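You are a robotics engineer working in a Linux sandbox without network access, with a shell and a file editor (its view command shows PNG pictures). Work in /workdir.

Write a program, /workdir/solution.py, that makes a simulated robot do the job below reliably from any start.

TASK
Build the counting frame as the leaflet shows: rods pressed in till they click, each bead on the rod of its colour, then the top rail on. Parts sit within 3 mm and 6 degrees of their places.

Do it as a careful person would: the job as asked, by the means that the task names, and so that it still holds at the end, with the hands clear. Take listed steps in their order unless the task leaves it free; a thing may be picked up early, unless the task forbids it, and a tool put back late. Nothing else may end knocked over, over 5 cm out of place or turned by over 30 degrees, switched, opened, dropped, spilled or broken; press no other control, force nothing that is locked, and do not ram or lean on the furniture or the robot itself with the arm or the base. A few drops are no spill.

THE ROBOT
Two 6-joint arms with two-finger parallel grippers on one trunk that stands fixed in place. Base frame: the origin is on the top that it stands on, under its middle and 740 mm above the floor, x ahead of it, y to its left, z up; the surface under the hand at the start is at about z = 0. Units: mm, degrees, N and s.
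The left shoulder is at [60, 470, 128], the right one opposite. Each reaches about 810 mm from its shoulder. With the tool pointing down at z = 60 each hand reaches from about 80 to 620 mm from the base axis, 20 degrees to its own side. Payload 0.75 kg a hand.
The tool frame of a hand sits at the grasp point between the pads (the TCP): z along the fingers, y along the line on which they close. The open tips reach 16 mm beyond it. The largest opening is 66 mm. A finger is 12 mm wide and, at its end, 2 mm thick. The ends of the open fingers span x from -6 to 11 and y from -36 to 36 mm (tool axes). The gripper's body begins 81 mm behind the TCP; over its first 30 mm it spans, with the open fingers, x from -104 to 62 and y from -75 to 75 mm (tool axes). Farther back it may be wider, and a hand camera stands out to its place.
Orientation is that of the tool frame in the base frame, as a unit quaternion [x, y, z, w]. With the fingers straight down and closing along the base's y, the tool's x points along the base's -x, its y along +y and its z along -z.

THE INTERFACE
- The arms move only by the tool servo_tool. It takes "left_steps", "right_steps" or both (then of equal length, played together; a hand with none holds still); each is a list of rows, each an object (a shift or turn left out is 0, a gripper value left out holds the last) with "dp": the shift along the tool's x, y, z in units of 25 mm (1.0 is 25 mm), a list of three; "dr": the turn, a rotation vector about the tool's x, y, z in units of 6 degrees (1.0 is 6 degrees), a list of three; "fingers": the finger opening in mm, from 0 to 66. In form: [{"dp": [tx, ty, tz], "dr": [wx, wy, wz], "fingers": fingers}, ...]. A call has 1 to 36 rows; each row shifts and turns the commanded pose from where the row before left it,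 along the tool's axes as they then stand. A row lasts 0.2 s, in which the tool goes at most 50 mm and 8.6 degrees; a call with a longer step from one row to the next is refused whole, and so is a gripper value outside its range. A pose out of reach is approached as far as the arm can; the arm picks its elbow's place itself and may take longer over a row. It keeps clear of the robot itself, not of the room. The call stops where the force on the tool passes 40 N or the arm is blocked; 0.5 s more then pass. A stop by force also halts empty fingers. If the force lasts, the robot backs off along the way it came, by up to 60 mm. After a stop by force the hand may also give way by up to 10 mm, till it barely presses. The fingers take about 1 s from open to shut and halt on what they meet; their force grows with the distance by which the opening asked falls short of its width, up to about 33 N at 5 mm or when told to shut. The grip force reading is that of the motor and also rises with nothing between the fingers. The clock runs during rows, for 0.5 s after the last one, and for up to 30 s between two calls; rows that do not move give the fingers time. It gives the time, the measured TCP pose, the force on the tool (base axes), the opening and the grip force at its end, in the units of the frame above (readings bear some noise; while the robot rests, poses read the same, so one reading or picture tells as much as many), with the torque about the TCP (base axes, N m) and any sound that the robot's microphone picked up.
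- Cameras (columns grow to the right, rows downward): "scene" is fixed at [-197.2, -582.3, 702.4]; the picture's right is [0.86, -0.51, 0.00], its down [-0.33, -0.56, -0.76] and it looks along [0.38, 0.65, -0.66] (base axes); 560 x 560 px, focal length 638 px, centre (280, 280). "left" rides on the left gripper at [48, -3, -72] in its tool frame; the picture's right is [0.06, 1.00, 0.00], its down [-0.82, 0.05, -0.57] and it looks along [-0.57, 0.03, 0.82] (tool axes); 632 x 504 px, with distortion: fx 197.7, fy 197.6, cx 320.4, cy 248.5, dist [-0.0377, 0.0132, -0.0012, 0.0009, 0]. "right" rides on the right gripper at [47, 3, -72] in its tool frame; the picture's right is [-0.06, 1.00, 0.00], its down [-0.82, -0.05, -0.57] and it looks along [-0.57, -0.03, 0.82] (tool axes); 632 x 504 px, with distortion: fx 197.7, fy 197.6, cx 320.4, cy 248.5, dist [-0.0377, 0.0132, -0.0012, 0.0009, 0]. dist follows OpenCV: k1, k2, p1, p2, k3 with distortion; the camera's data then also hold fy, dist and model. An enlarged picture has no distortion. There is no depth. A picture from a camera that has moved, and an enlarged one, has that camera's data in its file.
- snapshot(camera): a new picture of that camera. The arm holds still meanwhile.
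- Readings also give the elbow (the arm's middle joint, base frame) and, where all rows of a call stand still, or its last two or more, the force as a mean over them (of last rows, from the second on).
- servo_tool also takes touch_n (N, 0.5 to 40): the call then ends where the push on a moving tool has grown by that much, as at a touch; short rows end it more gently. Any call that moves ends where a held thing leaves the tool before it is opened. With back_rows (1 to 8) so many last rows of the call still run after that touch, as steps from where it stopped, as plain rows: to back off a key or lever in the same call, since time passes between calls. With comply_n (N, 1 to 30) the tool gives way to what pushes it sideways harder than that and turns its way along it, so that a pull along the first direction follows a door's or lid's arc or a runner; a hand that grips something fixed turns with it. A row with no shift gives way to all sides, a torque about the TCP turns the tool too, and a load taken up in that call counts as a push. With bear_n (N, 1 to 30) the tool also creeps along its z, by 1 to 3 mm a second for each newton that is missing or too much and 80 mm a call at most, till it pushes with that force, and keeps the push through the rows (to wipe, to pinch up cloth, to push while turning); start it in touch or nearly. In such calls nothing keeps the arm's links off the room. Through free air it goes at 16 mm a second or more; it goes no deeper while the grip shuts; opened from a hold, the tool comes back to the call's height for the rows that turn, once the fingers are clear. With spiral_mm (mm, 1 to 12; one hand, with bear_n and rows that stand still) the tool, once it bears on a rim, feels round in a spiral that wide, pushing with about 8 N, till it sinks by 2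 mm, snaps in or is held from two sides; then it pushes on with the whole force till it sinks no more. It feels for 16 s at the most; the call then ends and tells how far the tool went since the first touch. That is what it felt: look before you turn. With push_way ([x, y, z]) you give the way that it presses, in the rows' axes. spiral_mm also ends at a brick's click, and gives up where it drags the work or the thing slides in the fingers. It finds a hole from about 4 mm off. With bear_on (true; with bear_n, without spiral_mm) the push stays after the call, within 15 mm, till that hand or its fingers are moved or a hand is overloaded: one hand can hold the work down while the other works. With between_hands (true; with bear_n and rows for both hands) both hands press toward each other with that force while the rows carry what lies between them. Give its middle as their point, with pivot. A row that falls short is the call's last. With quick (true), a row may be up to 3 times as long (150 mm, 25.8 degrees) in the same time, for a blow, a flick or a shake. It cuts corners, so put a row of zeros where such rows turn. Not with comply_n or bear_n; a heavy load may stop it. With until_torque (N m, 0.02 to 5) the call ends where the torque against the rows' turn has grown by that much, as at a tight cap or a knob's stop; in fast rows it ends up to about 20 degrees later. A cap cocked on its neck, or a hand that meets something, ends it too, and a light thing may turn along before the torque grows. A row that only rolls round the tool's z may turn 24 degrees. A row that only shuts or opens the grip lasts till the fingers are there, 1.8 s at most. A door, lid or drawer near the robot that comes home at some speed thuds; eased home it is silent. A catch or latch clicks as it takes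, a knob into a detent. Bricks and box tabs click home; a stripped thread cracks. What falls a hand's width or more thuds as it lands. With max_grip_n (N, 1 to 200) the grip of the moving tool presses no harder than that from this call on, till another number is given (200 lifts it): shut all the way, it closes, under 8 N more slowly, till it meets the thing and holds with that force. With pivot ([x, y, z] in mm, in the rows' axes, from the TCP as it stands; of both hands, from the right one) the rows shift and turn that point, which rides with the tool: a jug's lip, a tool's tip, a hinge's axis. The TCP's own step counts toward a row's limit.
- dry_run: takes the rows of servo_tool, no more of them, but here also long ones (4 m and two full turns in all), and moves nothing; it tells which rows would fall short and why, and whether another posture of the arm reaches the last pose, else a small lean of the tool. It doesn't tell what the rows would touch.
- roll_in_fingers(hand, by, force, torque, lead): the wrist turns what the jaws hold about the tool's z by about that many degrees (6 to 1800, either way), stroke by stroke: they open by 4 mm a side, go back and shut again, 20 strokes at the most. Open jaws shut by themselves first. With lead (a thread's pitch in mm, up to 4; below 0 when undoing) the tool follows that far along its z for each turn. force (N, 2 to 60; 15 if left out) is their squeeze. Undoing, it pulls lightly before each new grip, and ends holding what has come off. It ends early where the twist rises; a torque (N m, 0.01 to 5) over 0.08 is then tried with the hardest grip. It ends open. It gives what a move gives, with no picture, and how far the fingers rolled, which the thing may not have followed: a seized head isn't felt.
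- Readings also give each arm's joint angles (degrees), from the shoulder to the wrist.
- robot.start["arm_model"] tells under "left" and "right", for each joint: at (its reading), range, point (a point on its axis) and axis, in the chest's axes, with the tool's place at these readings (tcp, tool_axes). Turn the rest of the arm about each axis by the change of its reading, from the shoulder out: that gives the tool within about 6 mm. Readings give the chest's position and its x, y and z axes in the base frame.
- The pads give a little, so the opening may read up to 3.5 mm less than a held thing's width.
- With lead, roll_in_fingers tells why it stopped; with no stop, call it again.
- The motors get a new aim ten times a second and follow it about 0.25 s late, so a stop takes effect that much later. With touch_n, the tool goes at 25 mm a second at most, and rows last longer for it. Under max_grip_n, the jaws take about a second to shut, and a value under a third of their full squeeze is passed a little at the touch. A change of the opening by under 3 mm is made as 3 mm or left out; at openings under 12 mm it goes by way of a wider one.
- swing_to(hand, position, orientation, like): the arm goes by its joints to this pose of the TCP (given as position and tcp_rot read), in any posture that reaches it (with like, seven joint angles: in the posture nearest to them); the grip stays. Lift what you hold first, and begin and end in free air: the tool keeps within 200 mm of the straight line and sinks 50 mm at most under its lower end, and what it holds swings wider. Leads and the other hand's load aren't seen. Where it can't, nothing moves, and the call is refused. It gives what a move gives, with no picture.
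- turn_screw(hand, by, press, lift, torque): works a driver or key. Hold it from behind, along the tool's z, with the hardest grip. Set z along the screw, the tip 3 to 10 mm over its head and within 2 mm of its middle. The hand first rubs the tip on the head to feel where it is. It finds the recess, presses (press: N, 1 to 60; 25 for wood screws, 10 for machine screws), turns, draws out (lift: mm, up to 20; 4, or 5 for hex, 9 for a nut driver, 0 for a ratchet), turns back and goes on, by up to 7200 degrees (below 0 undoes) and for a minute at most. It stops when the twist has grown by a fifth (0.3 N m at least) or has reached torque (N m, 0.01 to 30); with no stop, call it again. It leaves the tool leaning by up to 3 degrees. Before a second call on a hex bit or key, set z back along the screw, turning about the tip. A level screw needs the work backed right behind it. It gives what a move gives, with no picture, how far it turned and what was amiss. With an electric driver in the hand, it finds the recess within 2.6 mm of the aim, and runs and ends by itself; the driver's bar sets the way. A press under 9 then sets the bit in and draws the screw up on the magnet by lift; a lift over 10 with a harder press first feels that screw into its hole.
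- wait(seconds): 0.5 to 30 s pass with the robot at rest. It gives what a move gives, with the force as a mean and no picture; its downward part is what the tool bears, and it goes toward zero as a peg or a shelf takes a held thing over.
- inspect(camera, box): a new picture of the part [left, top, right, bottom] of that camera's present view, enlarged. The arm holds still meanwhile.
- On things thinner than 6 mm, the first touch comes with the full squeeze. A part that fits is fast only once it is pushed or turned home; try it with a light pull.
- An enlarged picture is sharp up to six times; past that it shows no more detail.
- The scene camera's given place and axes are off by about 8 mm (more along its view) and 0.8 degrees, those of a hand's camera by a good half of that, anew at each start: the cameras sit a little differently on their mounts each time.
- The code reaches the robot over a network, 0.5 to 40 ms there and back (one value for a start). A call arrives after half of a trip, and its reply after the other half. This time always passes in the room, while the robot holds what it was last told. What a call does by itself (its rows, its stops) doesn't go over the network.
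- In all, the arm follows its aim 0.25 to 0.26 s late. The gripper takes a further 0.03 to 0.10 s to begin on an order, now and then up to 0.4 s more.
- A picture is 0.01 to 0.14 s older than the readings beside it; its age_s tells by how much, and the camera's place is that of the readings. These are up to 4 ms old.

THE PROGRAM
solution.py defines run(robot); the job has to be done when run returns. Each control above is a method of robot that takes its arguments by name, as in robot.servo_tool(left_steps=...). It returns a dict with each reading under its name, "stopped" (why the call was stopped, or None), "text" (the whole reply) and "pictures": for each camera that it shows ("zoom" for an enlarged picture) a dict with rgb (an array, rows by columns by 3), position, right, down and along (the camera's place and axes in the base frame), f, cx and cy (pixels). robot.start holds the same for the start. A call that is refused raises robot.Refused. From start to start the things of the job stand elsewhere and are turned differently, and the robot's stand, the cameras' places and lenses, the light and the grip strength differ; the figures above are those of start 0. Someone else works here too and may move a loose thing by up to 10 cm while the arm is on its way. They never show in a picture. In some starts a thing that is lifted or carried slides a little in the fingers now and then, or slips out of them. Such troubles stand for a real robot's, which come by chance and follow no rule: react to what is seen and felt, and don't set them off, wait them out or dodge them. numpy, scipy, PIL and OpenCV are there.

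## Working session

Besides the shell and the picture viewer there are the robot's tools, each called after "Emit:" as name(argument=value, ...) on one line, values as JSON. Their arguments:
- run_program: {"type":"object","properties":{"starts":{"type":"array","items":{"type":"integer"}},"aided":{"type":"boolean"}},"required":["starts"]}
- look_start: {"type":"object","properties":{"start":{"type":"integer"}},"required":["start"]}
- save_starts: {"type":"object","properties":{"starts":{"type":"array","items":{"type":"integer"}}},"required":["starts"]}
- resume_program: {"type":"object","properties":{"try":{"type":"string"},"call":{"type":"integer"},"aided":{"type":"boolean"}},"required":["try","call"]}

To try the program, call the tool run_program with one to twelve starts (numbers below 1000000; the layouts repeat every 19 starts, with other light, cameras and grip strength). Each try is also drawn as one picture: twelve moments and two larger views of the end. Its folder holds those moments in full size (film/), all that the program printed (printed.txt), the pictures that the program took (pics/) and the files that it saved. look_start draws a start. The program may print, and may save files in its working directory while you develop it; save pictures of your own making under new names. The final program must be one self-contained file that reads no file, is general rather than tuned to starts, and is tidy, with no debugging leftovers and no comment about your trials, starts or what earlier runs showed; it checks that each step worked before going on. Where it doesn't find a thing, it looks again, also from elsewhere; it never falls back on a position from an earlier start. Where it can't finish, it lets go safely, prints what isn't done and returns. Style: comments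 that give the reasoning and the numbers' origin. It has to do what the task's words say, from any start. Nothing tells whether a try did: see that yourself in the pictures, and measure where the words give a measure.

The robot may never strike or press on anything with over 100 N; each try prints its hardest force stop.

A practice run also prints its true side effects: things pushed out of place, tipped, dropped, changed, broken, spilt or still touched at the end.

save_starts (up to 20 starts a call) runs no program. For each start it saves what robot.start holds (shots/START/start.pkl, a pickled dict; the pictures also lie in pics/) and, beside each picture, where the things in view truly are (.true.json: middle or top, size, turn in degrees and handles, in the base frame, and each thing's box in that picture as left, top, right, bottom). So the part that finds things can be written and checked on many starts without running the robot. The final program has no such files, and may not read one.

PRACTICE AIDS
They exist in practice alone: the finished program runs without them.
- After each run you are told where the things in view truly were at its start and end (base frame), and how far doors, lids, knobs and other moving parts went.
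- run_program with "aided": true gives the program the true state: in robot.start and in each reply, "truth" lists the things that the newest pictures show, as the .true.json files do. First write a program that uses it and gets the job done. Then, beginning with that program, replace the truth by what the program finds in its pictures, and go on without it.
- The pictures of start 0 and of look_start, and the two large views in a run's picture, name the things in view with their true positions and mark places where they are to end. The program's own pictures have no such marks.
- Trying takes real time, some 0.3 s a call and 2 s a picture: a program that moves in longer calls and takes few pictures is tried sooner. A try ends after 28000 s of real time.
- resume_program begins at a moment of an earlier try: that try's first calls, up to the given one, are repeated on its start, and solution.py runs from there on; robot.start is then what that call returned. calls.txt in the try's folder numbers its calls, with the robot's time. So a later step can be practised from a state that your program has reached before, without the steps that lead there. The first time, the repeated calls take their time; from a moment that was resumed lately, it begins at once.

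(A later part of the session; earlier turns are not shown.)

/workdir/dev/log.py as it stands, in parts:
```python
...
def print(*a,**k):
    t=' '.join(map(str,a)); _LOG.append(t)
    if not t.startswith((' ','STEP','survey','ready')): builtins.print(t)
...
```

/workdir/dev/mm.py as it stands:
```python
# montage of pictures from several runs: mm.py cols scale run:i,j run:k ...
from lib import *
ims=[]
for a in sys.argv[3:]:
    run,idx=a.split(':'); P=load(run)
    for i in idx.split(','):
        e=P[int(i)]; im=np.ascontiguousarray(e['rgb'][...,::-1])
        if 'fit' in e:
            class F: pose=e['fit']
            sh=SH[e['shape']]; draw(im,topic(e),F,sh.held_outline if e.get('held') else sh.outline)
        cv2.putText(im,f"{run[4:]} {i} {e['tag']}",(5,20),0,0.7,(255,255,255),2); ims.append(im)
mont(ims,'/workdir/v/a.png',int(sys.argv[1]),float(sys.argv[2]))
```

Emit:
run_program(starts=[10,23,26,31,33,35])

```text
start 10: the program ran to its end; ended at 692 s after 762 calls; force stops 0; side effects: none; picture: runs/022_start10/film.png
truly, at the start (base frame, mm): counting frame base middle [211.0, 94.0, 14.0], turned -140.0 degrees; top rail middle [142.0, 355.0, 7.0], turned -170.0 degrees; bead middle [221.0, -111.0, 12.0], turned -105.0 degrees; bead middle [203.0, -165.0, 12.0], turned -105.0 degrees; bead middle [189.0, -218.0, 12.0], turned -105.0 degrees; bead middle [273.0, -123.0, 12.0], turned -105.0 degrees; bead middle [264.0, -178.0, 12.0], turned -105.0 degrees; bead middle [243.0, -236.0, 12.0], turned -105.0 degrees; bead middle [334.0, -139.0, 12.0], turned -105.0 degrees; bead middle [318.0, -198.0, 12.0], turned -105.0 degrees; bead middle [301.0, -250.0, 12.0], turned -105.0 degrees; rod middle [314.0, 416.0, 69.0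], turned -82.0 degrees; rod middle [322.0, 367.0, 69.0], turned -82.0 degrees; rod middle [329.0, 317.0, 69.0], turned -82.0 degrees; bead tray middle [260.0, -180.0, 6.0], turned -105.0 degrees; leaflet middle [531.0, 95.0, 133.0], turned -102.0 degrees
truly, at the end (base frame, mm): counting frame base middle [215.0, 95.0, 14.0], turned -143.0 degrees; top rail middle [214.0, 95.0, 123.0], turned 38.0 degrees; bead middle [165.0, 57.0, 81.0], turned -86.0 degrees; bead middle [264.0, 132.0, 51.0], turned -114.0 degrees; bead middle [215.0, 95.0, 51.0], turned -97.0 degrees; bead middle [265.0, 132.0, 36.0], turned -87.0 degrees; bead middle [166.0, 57.0, 51.0], turned -54.0 degrees; bead middle [166.0, 57.0, 36.0], turned -112.0 degrees; bead middle [166.0, 58.0, 66.0], turned -8.0 degrees; bead middle [265.0, 132.0, 66.0], turned 6.0 degrees; rod middle [166.0, 57.0, 70.0], turned -136.0 degrees; rod middle [215.0, 95.0, 70.0], turned -91.0 degrees; rod middle [264.0, 132.0, 70.0], turned -89.0 degrees; rod block middle [319.0, 368.0, 14.0], turned -81.0 degrees; bead tray middle [260.0, -180.0, 6.0], turned -105.0 degrees
Looking again: the yellow bead isn't where it was.
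The counting frame is built.

start 23: the program ran to its end; ended at 639 s after 695 calls; force stops 0; side effects: none; picture: runs/022_start23/film.png
truly, at the start (base frame, mm): counting frame base middle [190.0, 25.0, 14.0], turned 109.0 degrees; top rail middle [120.0, 320.0, 7.0], turned -53.0 degrees; bead middle [136.0, -226.0, 12.0], turned -79.0 degrees; bead middle [144.0, -282.0, 12.0], turned -79.0 degrees; bead middle [156.0, -336.0, 12.0], turned -79.0 degrees; bead middle [188.0, -213.0, 12.0], turned -79.0 degrees; bead middle [205.0, -267.0, 12.0], turned -79.0 degrees; bead middle [212.0, -328.0, 12.0], turned -79.0 degrees; bead middle [250.0, -201.0, 12.0], turned -79.0 degrees; bead middle [262.0, -261.0, 12.0], turned -79.0 degrees; bead middle [270.0, -315.0, 12.0], turned -79.0 degrees; rod middle [310.0, 336.0, 69.0], turned -88.0 degrees; rod middle [312.0, 286.0, 69.0], turned -88.0 degrees; rod middle [314.0, 236.0, 69.0], turned -88.0 degrees; leaflet middle [501.0, 41.0, 133.0], turned -78.0 degrees; rod block middle [312.0, 286.0, 14.0], turned -88.0 degrees
truly, at the end (base frame, mm): counting frame base middle [190.0, 26.0, 14.0], turned 109.0 degrees; top rail middle [190.0, 26.0, 123.0], turned -72.0 degrees; bead middle [170.0, 85.0, 81.0], turned -46.0 degrees; bead middle [210.0, -33.0, 51.0], turned -26.0 degrees; bead middle [190.0, 26.0, 51.0], turned -56.0 degrees; bead middle [210.0, -33.0, 36.0], turned -75.0 degrees; bead middle [170.0, 84.0, 51.0], turned -75.0 degrees; bead middle [170.0, 84.0, 66.0], turned -114.0 degrees; bead middle [190.0, 26.0, 36.0], turned -56.0 degrees; bead middle [170.0, 85.0, 36.0], turned -23.0 degrees; bead middle [210.0, -33.0, 66.0], turned -81.0 degrees; rod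 middle [171.0, 84.0, 70.0], turned -130.0 degrees; rod middle [190.0, 26.0, 70.0], turned -85.0 degrees; rod middle [210.0, -33.0, 70.0], turned -83.0 degrees; rod block middle [311.0, 287.0, 14.0], turned -88.0 degrees; bead tray middle [202.0, -270.0, 6.0], turned -79.0 degrees
Looking again: the top rail slipped out of the fingers.
The counting frame is built.

start 26: the program ran to its end; ended at 608 s after 647 calls; force stops 0; side effects: none; picture: runs/022_start26/film.png
truly, at the start (base frame, mm): counting frame base middle [161.0, 103.0, 14.0], turned 64.0 degrees; top rail middle [181.0, 345.0, 7.0], turned 51.0 degrees; bead middle [136.0, -168.0, 12.0], turned -56.0 degrees; bead middle [164.0, -216.0, 12.0], turned -56.0 degrees; bead middle [196.0, -262.0, 12.0], turned -56.0 degrees; bead middle [179.0, -136.0, 12.0], turned -56.0 degrees; bead middle [214.0, -179.0, 12.0], turned -56.0 degrees; bead middle [245.0, -233.0, 12.0], turned -56.0 degrees; bead middle [231.0, -101.0, 12.0], turned -56.0 degrees; bead middle [265.0, -151.0, 12.0], turned -56.0 degrees; bead middle [294.0, -198.0, 12.0], turned -56.0 degrees; rod middle [332.0, 268.0, 69.0], turned -97.0 degrees; rod middle [325.0, 218.0, 69.0], turned -97.0 degrees; rod middle [319.0, 168.0, 69.0], turned -97.0 degrees; leaflet middle [528.0, 69.0, 133.0], turned -89.0 degrees; rod block middle [325.0, 218.0, 14.0], turned -97.0 degrees
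truly, at the end (base frame, mm): counting frame base middle [163.0, 102.0, 14.0], turned 63.0 degrees; top rail middle [163.0, 102.0, 123.0], turned 62.0 degrees; bead middle [191.0, 156.0, 36.0], turned -35.0 degrees; bead middle [134.0, 47.0, 51.0], turned -37.0 degrees; bead middle [162.0, 101.0, 51.0], turned 38.0 degrees; bead middle [134.0, 47.0, 36.0], turned -67.0 degrees; bead middle [192.0, 156.0, 81.0], turned 67.0 degrees; bead middle [163.0, 102.0, 36.0], turned -43.0 degrees; bead middle [134.0, 47.0, 66.0], turned -68.0 degrees; rod middle [191.0, 157.0, 70.0], turned -155.0 degrees; rod middle [163.0, 102.0, 70.0], turned -109.0 degrees; rod middle [134.0, 47.0, 70.0], turned -110.0 degrees; rod block middle [323.0, 220.0, 14.0], turned -97.0 degrees; bead tray middle [214.0, -183.0, 6.0], turned -56.0 degrees
The counting frame is built.

start 31: the program ran to its end; ended at 656 s after 697 calls; force stops 0; side effects: none; picture: runs/022_start31/film.png
truly, at the start (base frame, mm): counting frame base middle [224.0, 177.0, 14.0], turned 55.0 degrees; top rail middle [452.0, 58.0, 7.0], turned -87.0 degrees; bead middle [194.0, -58.0, 12.0], turned -101.0 degrees; bead middle [180.0, -113.0, 12.0], turned -101.0 degrees; bead middle [170.0, -167.0, 12.0], turned -101.0 degrees; bead middle [247.0, -66.0, 12.0], turned -101.0 degrees; bead middle [242.0, -122.0, 12.0], turned -101.0 degrees; bead middle [226.0, -182.0, 12.0], turned -101.0 degrees; bead middle [310.0, -79.0, 12.0], turned -101.0 degrees; bead middle [297.0, -138.0, 12.0], turned -101.0 degrees; bead middle [284.0, -192.0, 12.0], turned -101.0 degrees; rod middle [403.0, 308.0, 69.0], turned -85.0 degrees; rod middle [407.0, 258.0, 69.0], turned -85.0 degrees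; rod middle [411.0, 209.0, 69.0], turned -85.0 degrees; bead tray middle [239.0, -124.0, 6.0], turned -101.0 degrees; leaflet middle [603.0, -20.0, 133.0], turned -96.0 degrees
truly, at the end (base frame, mm): counting frame base middle [229.0, 170.0, 14.0], turned 53.0 degrees; top rail middle [230.0, 171.0, 123.0], turned 53.0 degrees; bead middle [266.0, 219.0, 51.0], turned -141.0 degrees; bead middle [192.0, 121.0, 51.0], turned 43.0 degrees; bead middle [229.0, 171.0, 51.0], turned -93.0 degrees; bead middle [192.0, 121.0, 36.0], turned -110.0 degrees; bead middle [266.0, 220.0, 36.0], turned -125.0 degrees; bead middle [267.0, 219.0, 66.0], turned -64.0 degrees; bead middle [230.0, 171.0, 36.0], turned -141.0 degrees; bead middle [267.0, 219.0, 81.0], turned -124.0 degrees; bead middle [192.0, 121.0, 66.0], turned -79.0 degrees; rod middle [267.0, 220.0, 70.0], turned -93.0 degrees; rod middle [229.0, 170.0, 70.0], turned -64.0 degrees; rod middle [192.0, 121.0, 70.0], turned -94.0 degrees; rod block middle [404.0, 259.0, 14.0], turned -85.0 degrees
The counting frame is built.

start 33: the program ran to its end; ended at 601 s after 640 calls; force stops 0; side effects: none; picture: runs/022_start33/film.png
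truly, at the start (base frame, mm): counting frame base middle [227.0, 32.0, 14.0], turned -82.0 degrees; top rail middle [252.0, 242.0, 7.0], turned 34.0 degrees; bead middle [115.0, -234.0, 12.0], turned -95.0 degrees; bead middle [107.0, -289.0, 12.0], turned -95.0 degrees; bead middle [103.0, -344.0, 12.0], turned -95.0 degrees; bead middle [168.0, -236.0, 12.0], turned -95.0 degrees; bead middle [169.0, -292.0, 12.0], turned -95.0 degrees; bead middle [159.0, -353.0, 12.0], turned -95.0 degrees; bead middle [232.0, -242.0, 12.0], turned -95.0 degrees; bead middle [226.0, -302.0, 12.0], turned -95.0 degrees; bead middle [219.0, -357.0, 12.0], turned -95.0 degrees; rod middle [380.0, 206.0, 69.0], turned -91.0 degrees; rod middle [379.0, 156.0, 69.0], turned -91.0 degrees; rod middle [378.0, 106.0, 69.0], turned -91.0 degrees; bead tray middle [166.0, -294.0, 6.0], turned -95.0 degrees; leaflet middle [514.0, -164.0, 133.0], turned -90.0 degrees
truly, at the end (base frame, mm): counting frame base middle [229.0, 33.0, 14.0], turned -82.0 degrees; top rail middle [230.0, 33.0, 123.0], turned -82.0 degrees; bead middle [237.0, -28.0, 66.0], turned -157.0 degrees; bead middle [221.0, 94.0, 66.0], turned -147.0 degrees; bead middle [229.0, 34.0, 51.0], turned 141.0 degrees; bead middle [220.0, 94.0, 36.0], turned -120.0 degrees; bead middle [238.0, -28.0, 36.0], turned -67.0 degrees; bead middle [238.0, -29.0, 81.0], turned 62.0 degrees; bead middle [229.0, 33.0, 36.0], turned -66.0 degrees; bead middle [238.0, -28.0, 51.0], turned -31.0 degrees; bead middle [220.0, 94.0, 51.0], turned -69.0 degrees; rod middle [229.0, 33.0, 70.0], turned -129.0 degrees; rod middle [221.0, 94.0, 70.0], turned -83.0 degrees; rod middle [238.0, -29.0, 70.0], turned -125.0 degrees; bead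 tray middle [166.0, -294.0, 6.0], turned -95.0 degrees; rod block middle [377.0, 159.0, 14.0], turned -91.0 degrees
The counting frame is built.

start 35: the program ran to its end; ended at 644 s after 678 calls; force stops 0; side effects: none; picture: runs/022_start35/film.png
truly, at the start (base frame, mm): counting frame base middle [199.0, 250.0, 14.0], turned -82.0 degrees; top rail middle [325.0, -46.0, 7.0], turned 90.0 degrees; bead middle [46.0, -177.0, 12.0], turned -77.0 degrees; bead middle [56.0, -232.0, 12.0], turned -77.0 degrees; bead middle [69.0, -286.0, 12.0], turned -77.0 degrees; bead middle [97.0, -162.0, 12.0], turned -77.0 degrees; bead middle [116.0, -215.0, 12.0], turned -77.0 degrees; bead middle [125.0, -276.0, 12.0], turned -77.0 degrees; bead middle [159.0, -148.0, 12.0], turned -77.0 degrees; bead middle [172.0, -207.0, 12.0], turned -77.0 degrees; bead middle [183.0, -261.0, 12.0], turned -77.0 degrees; rod middle [330.0, 291.0, 69.0], turned -96.0 degrees; rod middle [324.0, 241.0, 69.0], turned -96.0 degrees; rod middle [319.0, 192.0, 69.0], turned -96.0 degrees; leaflet middle [489.0, -31.0, 133.0], turned -93.0 degrees; rod block middle [324.0, 241.0, 14.0], turned -96.0 degrees
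truly, at the end (base frame, mm): counting frame base middle [202.0, 247.0, 14.0], turned -83.0 degrees; top rail middle [325.0, -46.0, 7.0], turned 90.0 degrees; bead middle [46.0, -177.0, 12.0], turned -77.0 degrees; bead middle [193.0, 308.0, 51.0], turned -7.0 degrees; bead middle [69.0, -286.0, 12.0], turned -77.0 degrees; bead middle [194.0, 308.0, 36.0], turned -38.0 degrees; bead middle [116.0, -215.0, 12.0], turned -77.0 degrees; bead middle [125.0, -276.0, 12.0], turned -77.0 degrees; bead middle [75.0, 304.0, 8.0], turned 45.0 degrees; bead middle [172.0, -207.0, 12.0], turned -77.0 degrees; bead middle [194.0, 309.0, 66.0], turned -37.0 degrees; rod middle [210.0, 185.0, 70.0], turned -134.0 degrees; rod middle [202.0, 247.0, 70.0], turned -75.0 degrees; rod middle [194.0, 308.0, 70.0], turned -74.0 degrees; rod block middle [323.0, 243.0, 14.0], turned -97.0 degrees; bead tray middle [113.0, -218.0, 6.0], turned -77.0 degrees
Looking again: the blue bead at the blue dot can't be put on as it is held.
Looking again: the blue bead at the blue dot can't be put on as it is held.
Looking again: the blue bead at the blue dot can't be put on as it is held.
Looking again: the blue bead at the blue dot can't be put on as it is held.
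Looking again: the blue bead at the blue dot can't be put on as it is held.
Not done: blue bead at the blue dot, blue bead at the blue dot, yellow bead at the yellow dot, yellow bead at the yellow dot, yellow bead at the yellow dot, yellow bead at the yellow dot, top rail.
```

```bash
cd /workdir; grep -n -B12 -A12 "slipped" runs/022_start23/log.txt | cut -c1-250; grep -n -B14 -m1 "Looking" runs/022_start35/log.txt | cut -c1-220; grep -h '!!' runs/022*/log.txt | grep -v snap | cut -c1-200 | head -30
```

```text
113-   [94] locate yellow bead: sup 1.00 d [0.74 0.57 3.18] [0.3  0.04 0.  ]
114-   trim True [ 0.44 -0.64 -0.47] [-1.04 -0.    0.08]
115-   [95] locate base: sup 0.51 d [-0.16 -0.12 -0.58] [ 0.04  0.02 -0.01]
116-   [96] grip: sup 0.87 d [-0.31 -0.25  0.47] [ 0.68 -1.03 -0.  ] tip [-0.18 -0.16  0.48] w 33.0 g 24.3
117-   trim True [-0.37 -0.36  0.79] [-0.39 -0.05 -0.07]
118-   lower 0.5 click False F [0.8 6.7 5.6] lat/z/Fz/est: 0.4/22/-1/-0 0.3/17/-3/-1 0.4/17/6/2 0.6/10/2/-1 0.6/8/4/1 0.6/2/-1/-1 0.1/0/6/2 tilt [-0.17 -0.08 -0.03]
119-   [97] locate base: sup 0.59 d [ 0.65 -0.18 -0.24] [ 0.07  0.03 -0.12]
120-STEP top rail t 545.0
121-  pick top rail left lean 20 at [114.25 320.65   0.  ] [ 65.  -6. 144.   5.  60.   9.]
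122-   [100] locate top rail: sup 1.00 d [-0.55 -0.39 -0.22] [-0.04  0.03 -0.01]
123-   trim True [-0.01  0.47 -0.02] [0.67 0.4  0.03]
124-   !! send ['do', 'mount', 'thread', 'aim', 'travel', 'follow'] False stopped in row 4 (left hand): the held thing left the tool; the commanded pose is now the measured one [] t 565.5 [116.06 315.66 146.7 ]
125:Looking again: the top rail slipped out of the fingers.
126-survey: [('base', [186.0, 26.0, 0.0]), ('rod block', [306.0, 288.0, 0.0]), ('top rail', [115.0, 293.0, 0.0])]
127-STEP top rail t 587.0
128-  pick top rail left lean 0 at [115.26 293.09   0.  ] [ 73. -16. 151.   1.  43.   5.]
129-   [108] locate top rail: sup 0.93 d [ 0.38 -0.8  -0.41] [-0.01  0.06 -0.  ]
130-   trim True [0.63 0.24 0.03] [ 0.27  0.16 -0.49]
131-   [109] locate base: sup 0.29 d [0.63 1.07 0.  ] [ 0.06 -0.1   0.01]
132-   [110] grip: sup 0.83 d [-0.76 -0.11  0.41] [-0.09 -0.5   0.39] tip [-0.7  -0.13  0.41] w 25.3 g 23.8
133-   trim True [0.45 0.01 0.2 ] [ 0.31 -0.05 -0.02]
134-   lower -2.6 click False F [-1.   3.5  1.6] lat/z/Fz/est: 0.7/19/4/2 0.6/15/4/1 0.8/11/-2/-0 0.4/10/3/1 0.6/6/-1/-1 0.5/6/4/2 0.5/2/2/1 tilt [ 0.15 -0.03 -0.04]
135-   lower 5.2 click False F [-0.7  1.2 17.8] lat/z/Fz/est: 0.8/1/1/1 0.4/0/4/3 0.3/0/6/6 0.3/0/14/9 0.4/0/16/12 0.4/0/18/15 tilt [ 0.4   0.06 -0.08]
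136-   [111] locate base: sup 0.78 d [ 0.07 -0.36  0.1 ] [0.04 0.   0.  ]
137-   [112] locate top rail: sup 0.89 d [0.3  0.13 0.46] [ 0.01 -0.08 -0.02]
70-   trim True [-0.72 -0.27  1.04] [0.16 0.05 0.08]
71-   [63] locate base: sup 0.73 d [-0.05  0.23  0.55] [ 0.   -0.02  0.1 ]
72-   [64] grip: sup 0.86 d [-0.23 -0.72  1.3 ] [ 0.11 -0.5  -0.  ] tip [-0.16 -0.71  1.3 ] w 31.8 g 28.7
73-   trim True [ 0.26 -0.22 -0.66] [ 0.43  0.15 -0.04]
74-   lower -0.1 click False F [-3.2  2.6  0.2] lat/z/Fz/est: 1.1/23/-1/1 0.8/21/-0/-4 1.1/20/-1/-3 1.1/20/-0/3 1.0/19/2/3 1.4/18/1/2 1.1/16/2/-0 1.1/15/-0/0 1.1/15/3/5 2.0/13/4/1 1.0/11/2/-3 0.8/10/-1/-1 0.7/10/1/-1 0.7
75-   [65] locate base: sup 0.81 d [0.35 0.42 0.66] [-0.01 -0.06 -0.48]
76-STEP blue bead at the blue dot t 452.8
77-  pick blue bead left lean 30 at [ 166.64 -148.25    4.47] [ 84.  44.  68. -17.  44.  34.]
78-   [68] locate blue bead: sup 0.96 d [-1.72 -0.36  0.16] [ 0.06 -0.54  0.  ]
79-   trim True [ 0.37  0.28 -0.36] [-0.22 -0.05  0.18]
80-   [69] locate base: sup 0.65 d [ 0.52  0.17 -0.12] [-0.01 -0.02 -0.  ]
81-   [70] grip: sup 0.76 d [-2.5  -0.82  0.19] [ 0.32  1.08 -0.  ] tip [-2.64 -0.78  0.19] w 32.1 g 28.4
82-   trim True [-0.29  0.26  0.78] [ 0.46  0.14 -0.26]
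83-   lower 7.9 click False F [-3.   1.9 13.1] lat/z/Fz/est: 0.6/24/2/-1 0.5/23/1/-2 0.9/21/-1/-0 1.1/20/1/1 0.6/19/4/-0 0.9/17/-1/-2 1.0/16/3/-0 1.0/15/2/-2 0.1/13/-0/-3 0.3/12/-0/-2 0.4/10/1/-2 0.6/8/2/-5 0.2/8/3/-2 0.
84:Looking again: the blue bead at the blue dot can't be put on as it is held.
   !! refused ['do', 'fetch'] [ 28.  -5. 148.  18.  65.  25.]
   !! refused ['do', 'fetch'] [ 23.   3. 144.  20.  71.  19.]
   !! refused ['do', 'fetch'] [  23.    3.  144.   20.   71. -161.]
   !! send ['do', 'mount', 'thread', 'aim', 'travel', 'follow'] False stopped in row 4 (left hand): the held thing left the tool; the commanded pose is now the measured one [] t 565.5 [116.06 315.66 1
```

View /workdir/runs/022_start23/film.png

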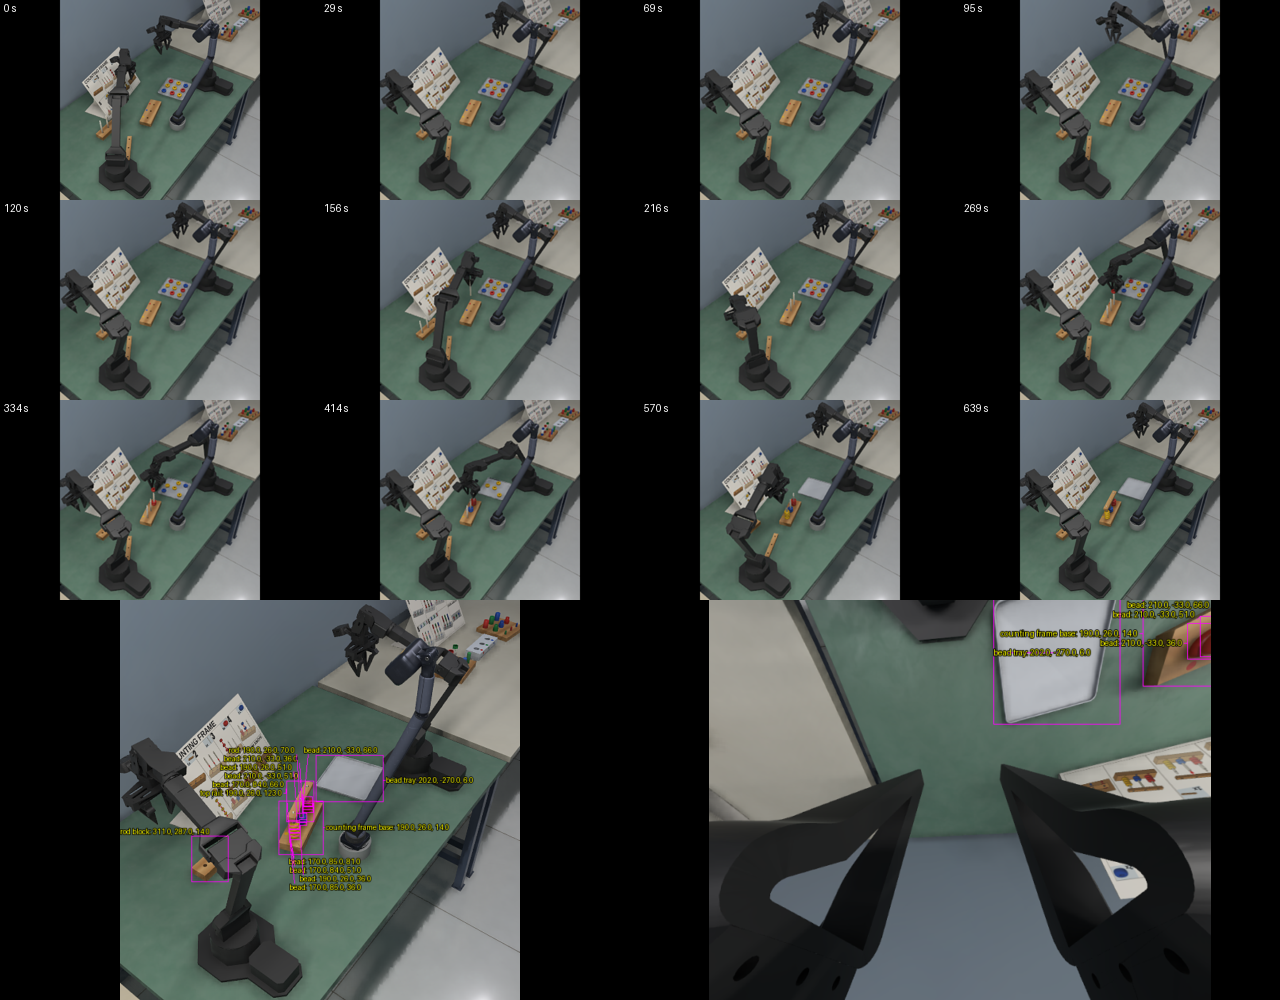

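```bash
cd /workdir && export PYTHONPATH=dev:$PYTHONPATH; for s in 10 23 26 31 33; do grep -A8 "STEP top rail" runs/022_start$s/log.txt | grep "locate base" | tail -1; done; grep -A1 "pick top rail" runs/022_start10/log.txt | cut -c1-200; sed -n 83p runs/022_start35/log.txt | cut -c200-; python dev/mm.py 3 0.75 022_start23:109,110,112 022_start35:68,69,70
```

```text
   [109] locate base: sup 0.29 d [0.63 1.07 0.  ] [ 0.06 -0.1   0.01]
   [97] locate base: sup 0.32 d [-0.27 -0.1   0.34] [-0.01  0.01  0.1 ]
   [97] locate base: sup 0.38 d [ 0.24 -0.31  0.43] [0.02 0.18 0.09]
   [98] locate base: sup 0.44 d [ 1.3  -1.82 -0.33] [ 0.15 -0.06  0.13]
  pick top rail left lean 10 at [144.26 353.84   0.  ] [ 28. -11. 147.   6.  53.  34.]
   [109] locate top rail: sup 0.62 d [ 0.39  0.16 -0.98] [-0.01  0.02 -0.  ]
--
  pick top rail left lean 10 at [280.  25.   0.] [ 68.  38.  74. -11.  74. -63.]
   [113] locate top rail: sup 1.00 d [0.69 0.21 0.29] [0.02 0.02 0.2 ]
2/-5 0.2/8/3/-2 0.3/8/2/3 0.3/8/8/7 0.2/8/13/12 tilt [-0.31 -2.09 -2.46]
```

View /workdir/v/a.png

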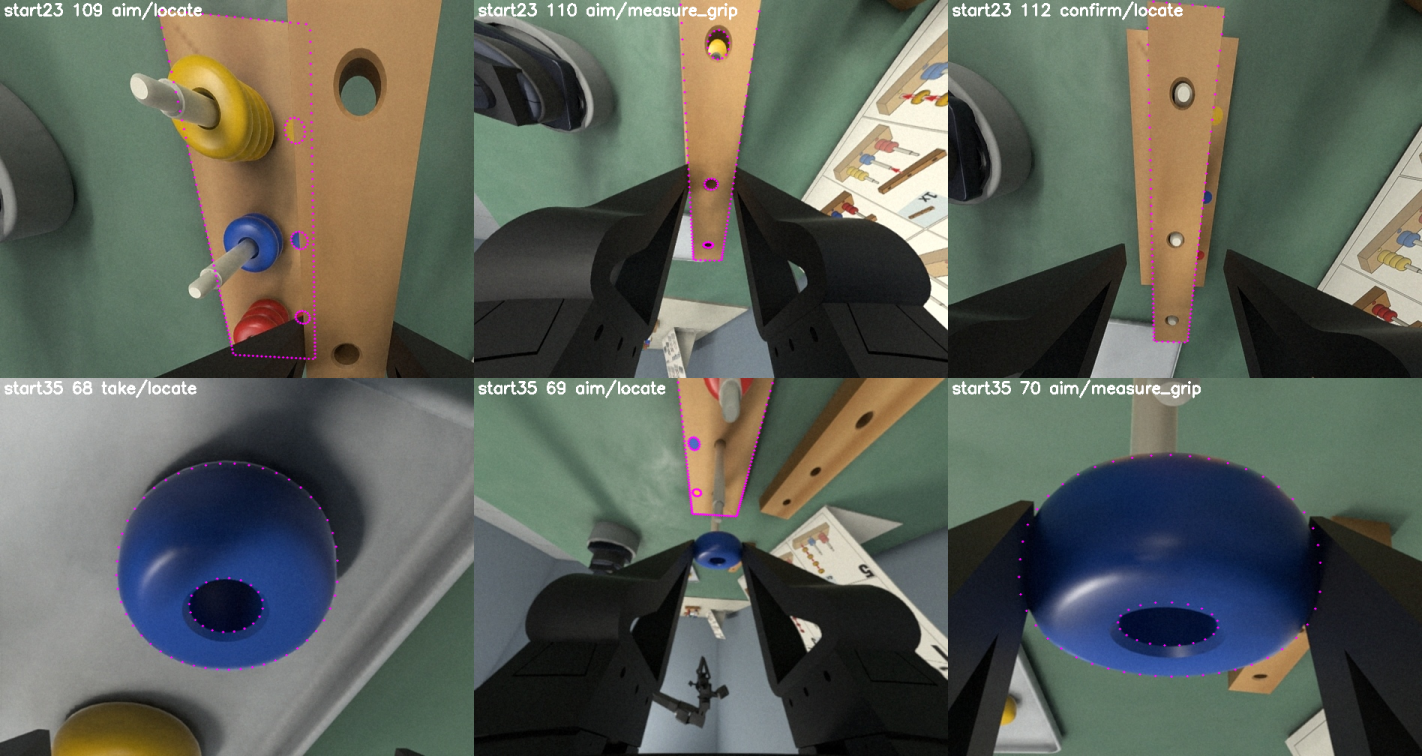

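```bash
cd /workdir && cat > dev/st.py <<'E'
import sys,re,glob,numpy as np
from collections import defaultdict
np.set_printoptions(precision=2,suppress=True,linewidth=200)
A=defaultdict(list)
for f in sorted(sum([glob.glob(f'/workdir/runs/{p}*/log.txt') for p in sys.argv[1:]],[])):
    step=lean=None; run=f.split('/')[-2]; nl=0
    for l in open(f):
        if l.startswith('STEP'): step='rod' if ' rod ' in l else 'rail' if 'rail' in l else 'bead'; nl=0
        if m:=re.match(r'  pick .* (left|right) lean (\d+)',l): lean=int(m[2]); pl=l.strip()
        if m:=re.match(r'   lower (\S+) click (\w+).*tilt \[(.*)\]',l):
            t=np.array(m[3].split(),float); tr=re.findall(r'(\S+)/(\S+)/(\S+)/(\S+) ',l.split('est:')[1]); tr=np.array(tr,float).reshape(-1,4)
            A[step,'tilt'].append(np.hypot(*t[:2]))
            if len(tr): A[step,'peak'+('C' if m[2]=='True' else '')].append(tr[:,3].max()); A[step,'lat'].append(tr[:,0].max())
            if float(m[1])>2 and (nl==0 or step=='bead') and m[2]=='False': print('catch',run,step,lean,m[1],t)
            if step=='rod' and nl>=1 and m[2]=='False': print('noclick',run,lean,l[:300])
            nl+=1
        if m:=re.match(r'.*locate (.*): sup (\S+)',l): A['sup',step,re.sub('red |blue |yellow ','',m[1])].append(float(m[2]))
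        if m:=re.match(r'.*grip: sup (\S+) d \[(.*?)\] \[(.*?)\].* g (\S+)',l):
            A['gripsup',step].append(float(m[1])); d=np.array(m[2].split(),float); r=np.array(m[3].split(),float); A['gripd',step].append(np.linalg.norm(d)); A['gripr',step].append(np.linalg.norm(r))
            if np.linalg.norm(d)>3.2 or np.linalg.norm(r)>3.5 or float(m[1])<.6: print('slide',run,step,lean,l.strip())
        if l.startswith('   trim False'): print('trimfail',run,step,lean,l.strip())
for k in sorted(A,key=str): print(k,len(A[k]),np.percentile(A[k],[0,10,50,90,100]))
E
python dev/st.py 018 022
```

```text
slide 018_start20 rail 0 [135] grip: sup 0.82 d [-1.83  0.06 -3.8 ] [-0.37  1.38 -0.27] tip [-2.    0.02 -3.79] w 25.3 g 22.3
catch 018_start21 rod 0 14.4 [-1.05 -0.63 -0.17]
noclick 018_start21 0    lower -0.7 click False F [-4.3  6.2  0.6] lat/z/Fz/est: 1.6/21/4/3 0.7/14/4/-0 0.5/10/4/-1 1.7/8/2/1 0.5/4/1/0 tilt [-0.57 -0.29 -0.2 ]

slide 022_start10 rod 0 [25] grip: sup 0.75 d [-5.53 -0.05  6.43] [-0.04 -2.69  0.  ] tip [-1.69 -0.11  6.52] w 8.6 g 26.4
trimfail 022_start10 rod 0 trim False [ 0.27 -1.37  2.89] [0.6  0.3  0.13]
catch 022_start10 rod 0 20.8 [-1.16 -0.72  0.15]
noclick 022_start10 0    lower 2.3 click False F [-3.9  4.9 13.6] lat/z/Fz/est: 0.8/19/-1/-2 0.3/17/3/-2 0.2/15/1/-1 0.2/15/3/1 0.3/12/2/-0 0.7/10/2/0 0.5/9/5/2 0.4/8/6/5 0.2/8/5/6 0.2/7/10/9 0.2/7/14/12 tilt [-0.22 -0.12 -0.15]

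noclick 022_start10 0    lower 1.4 click False F [-1.4  3.2 14.4] lat/z/Fz/est: 0.7/21/1/1 0.1/19/3/0 0.7/16/1/-1 0.5/14/2/-1 0.5/12/2/-1 0.9/11/5/1 0.4/9/4/1 0.2/8/4/3 0.3/7/8/6 0.4/7/11/8 0.3/6/17/11 0.4/6/14/15 tilt [-0.12 -0.13 -0.05]

slide 022_start10 rail 10 [111] grip: sup 0.52 d [ 0.02 -0.95  0.12] [-0.1  -0.25  0.95] tip [ 0.05 -0.96  0.12] w 25.4 g 26.0
catch 022_start10 rail 10 2.5 [0.89 0.06 0.24]
catch 022_start35 bead 30 7.9 [-0.31 -2.09 -2.46]
slide 022_start35 bead 30 [96] grip: sup 0.67 d [ 1.87 -0.06 -4.19] [-0.35  2.1   0.  ] tip [ 1.59 -0.1  -4.19] w 31.8 g 28.7
catch 022_start35 bead 30 2.5 [ 0.89 -0.08  0.01]
('bead', 'lat') 110 [0.5  0.79 1.2  1.9  3.3 ]
('bead', 'peak') 110 [ 1.  2.  3.  6. 12.]
('bead', 'tilt') 110 [0.07 0.17 0.54 1.04 2.11]
('gripd', 'bead') 110 [0.2  0.45 1.07 1.93 4.59]
('gripd', 'rail') 10 [0.19 0.4  0.8  2.35 4.22]
('gripd', 'rod') 39 [0.09 0.28 0.78 1.7  8.48]
('gripr', 'bead') 110 [0.05 0.33 0.75 1.24 2.27]
('gripr', 'rail') 10 [0.16 0.17 0.5  1.03 1.45]
('gripr', 'rod') 39 [0.04 0.17 0.63 1.04 2.69]
('gripsup', 'bead') 110 [0.66 0.75 0.89 0.93 0.97]
('gripsup', 'rail') 10 [0.52 0.72 0.82 0.86 0.89]
('gripsup', 'rod') 39 [0.7  0.89 0.92 0.95 0.97]
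('rail', 'lat') 17 [0.2  0.36 0.8  1.3  1.5 ]
('rail', 'peak') 17 [-1.   1.2  6.  14.4 15. ]
('rail', 'tilt') 17 [0.15 0.24 0.43 0.88 1.38]
('rod', 'lat') 75 [0.4 0.7 1.  1.6 2. ]
('rod', 'peak') 39 [ 0.   1.   2.   7.2 15. ]
('rod', 'peakC') 36 [11.  12.5 15.  18.5 20. ]
('rod', 'tilt') 75 [0.05 0.13 0.33 0.67 1.37]
('sup', 'bead', 'base') 206 [0.33 0.46 0.69 0.88 0.98]
('sup', 'bead', 'bead') 167 [0.55 0.74 0.97 1.   1.  ]
('sup', 'rail', 'base') 14 [0.27 0.3  0.57 0.82 0.86]
('sup', 'rail', 'top rail') 19 [0.62 0.77 0.93 1.   1.  ]
('sup', 'rod', 'base') 75 [0.53 0.64 0.86 0.95 0.98]
('sup', 'rod', 'rod') 72 [0.9  0.95 0.98 1.   1.  ]
```

```bash
cd /workdir && export PYTHONPATH=dev:$PYTHONPATH; sed -n 3,32p runs/022_start10/log.txt | cut -c1-260;  python dev/mm.py 3 0.75 022_start10:25,27,111 022_start35:96 018_start20:135
```

```text
STEP rod at the red dot t 107.2
  pick rod left lean 0 at [331.38 314.33   7.  ] [ 30.  -3. 119.  -2.  66. -29.]
   [22] locate rod: sup 1.00 d [-0.01 -0.72  0.14] [-0.03  0.   -0.  ]
   trim True [ 0.61 -0.38 -0.75] [ 0.03  0.17 -0.  ]
   [24] locate base: sup 0.96 d [ 0.49  0.22 -0.01] [-0.11 -0.05  0.04]
   [25] grip: sup 0.75 d [-5.53 -0.05  6.43] [-0.04 -2.69  0.  ] tip [-1.69 -0.11  6.52] w 8.6 g 26.4
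   trim False [ 0.27 -1.37  2.89] [0.6  0.3  0.13]
   lower 20.8 click False F [ 1.8 -3.1 20.8] lat/z/Fz/est: 1.2/26/0/3 1.1/26/8/6 1.1/26/17/10 1.6/26/21/13 tilt [-1.16 -0.72  0.15]
   [27] locate base: sup 0.95 d [-0.13 -0.32  0.06] [-0.1  -0.05 -0.07]
   [28] grip: sup 0.73 d [-0.33 -0.01  0.23] [ 0.12 -0.22  0.  ] tip [-0.03  0.17  0.23] w 8.6 g 26.1
   trim True [-0.02 -0.01 -1.06] [ 0.25  0.26 -0.15]
   lower 2.3 click False F [-3.9  4.9 13.6] lat/z/Fz/est: 0.8/19/-1/-2 0.3/17/3/-2 0.2/15/1/-1 0.2/15/3/1 0.3/12/2/-0 0.7/10/2/0 0.5/9/5/2 0.4/8/6/5 0.2/8/5/6 0.2/7/10/9 0.2/7/14/12 tilt [-0.22 -0.12 -0.15]
   [30] locate base: sup 0.95 d [ 0.23 -0.04  0.02] [-0.1  -0.11 -0.16]
   [31] grip: sup 0.70 d [ 0.51 -0.01 -0.7 ] [-0.03 -0.73  0.  ] tip [ 1.56 -0.05 -0.69] w 8.6 g 25.9
   trim True [-0.13 -0.13 -0.11] [ 0.29  0.27 -0.06]
   lower 1.4 click False F [-1.4  3.2 14.4] lat/z/Fz/est: 0.7/21/1/1 0.1/19/3/0 0.7/16/1/-1 0.5/14/2/-1 0.5/12/2/-1 0.9/11/5/1 0.4/9/4/1 0.2/8/4/3 0.3/7/8/6 0.4/7/11/8 0.3/6/17/11 0.4/6/14/15 tilt [-0.12 -0.13 -0.05]
   !! send ['do', 'mount', 'lower'] True None ['heard: snap'] t 194.2 [260.47 126.59  98.97]
   lower 9.3 click True F [ 3.5 -3.3 25.9] lat/z/Fz/est: 0.4/6/5/3 0.3/6/9/7 0.4/6/14/10 0.4/6/18/14 0.4/6/22/17 0.9/4/26/19 tilt [ 0.04 -0.27 -0.03]
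   [32] locate base: sup 0.92 d [0.09 0.86 0.  ] [-0.09 -0.07 -0.84]
   [33] locate rod: sup 1.00 d [-0.01 -0.28  0.08] [-0.07 -0.08 -0.  ]
STEP rod at the blue dot t 198.3
  pick rod left lean 0 at [324.73 363.89   7.  ] [ 22.  -8. 124.  -2.  65. -37.]
   [34] locate rod: sup 0.95 d [-0.78 -1.02 -0.14] [ 0.01 -0.3  -0.  ]
   trim True [-0.09  0.65 -0.77] [0.39 1.2  0.24]
   [36] locate base: sup 0.92 d [-0.37  0.01 -0.06] [-0.08 -0.04  0.04]
   [37] grip: sup 0.93 d [ 0.47 -0.05  0.62] [ 0.25 -0.73  0.  ] tip [1.52 0.31 0.62] w 8.6 g 26.6
   trim True [ 0.47 -0.21 -0.42] [0.41 0.01 0.02]
   lower -0.1 click False F [-2.9  7.9  0.5] lat/z/Fz/est: 0.4/20/4/-0 0.9/17/-3/-2 0.3/15/1/-2 0.6/14/-1/-1 0.5/13/3/1 0.6/10/1/0 1.3/6/2/-2 0.9/5/0/-2 tilt [ 0.32 -0.06 -0.05]
   !! send ['do', 'mount', 'lower'] True None ['heard: snap'] t 227.9 [211.31  90.92 100.77]
   lower 5.4 click True F [-0.5  5.1 14.7] lat/z/Fz/est: 0.5/3/2/1 0.7/2/2/1 0.7/2/3/4 0.7/2/12/8 0.9/1/12/11 0.7/0/15/13 tilt [ 0.68 -0.15 -0.06]
```

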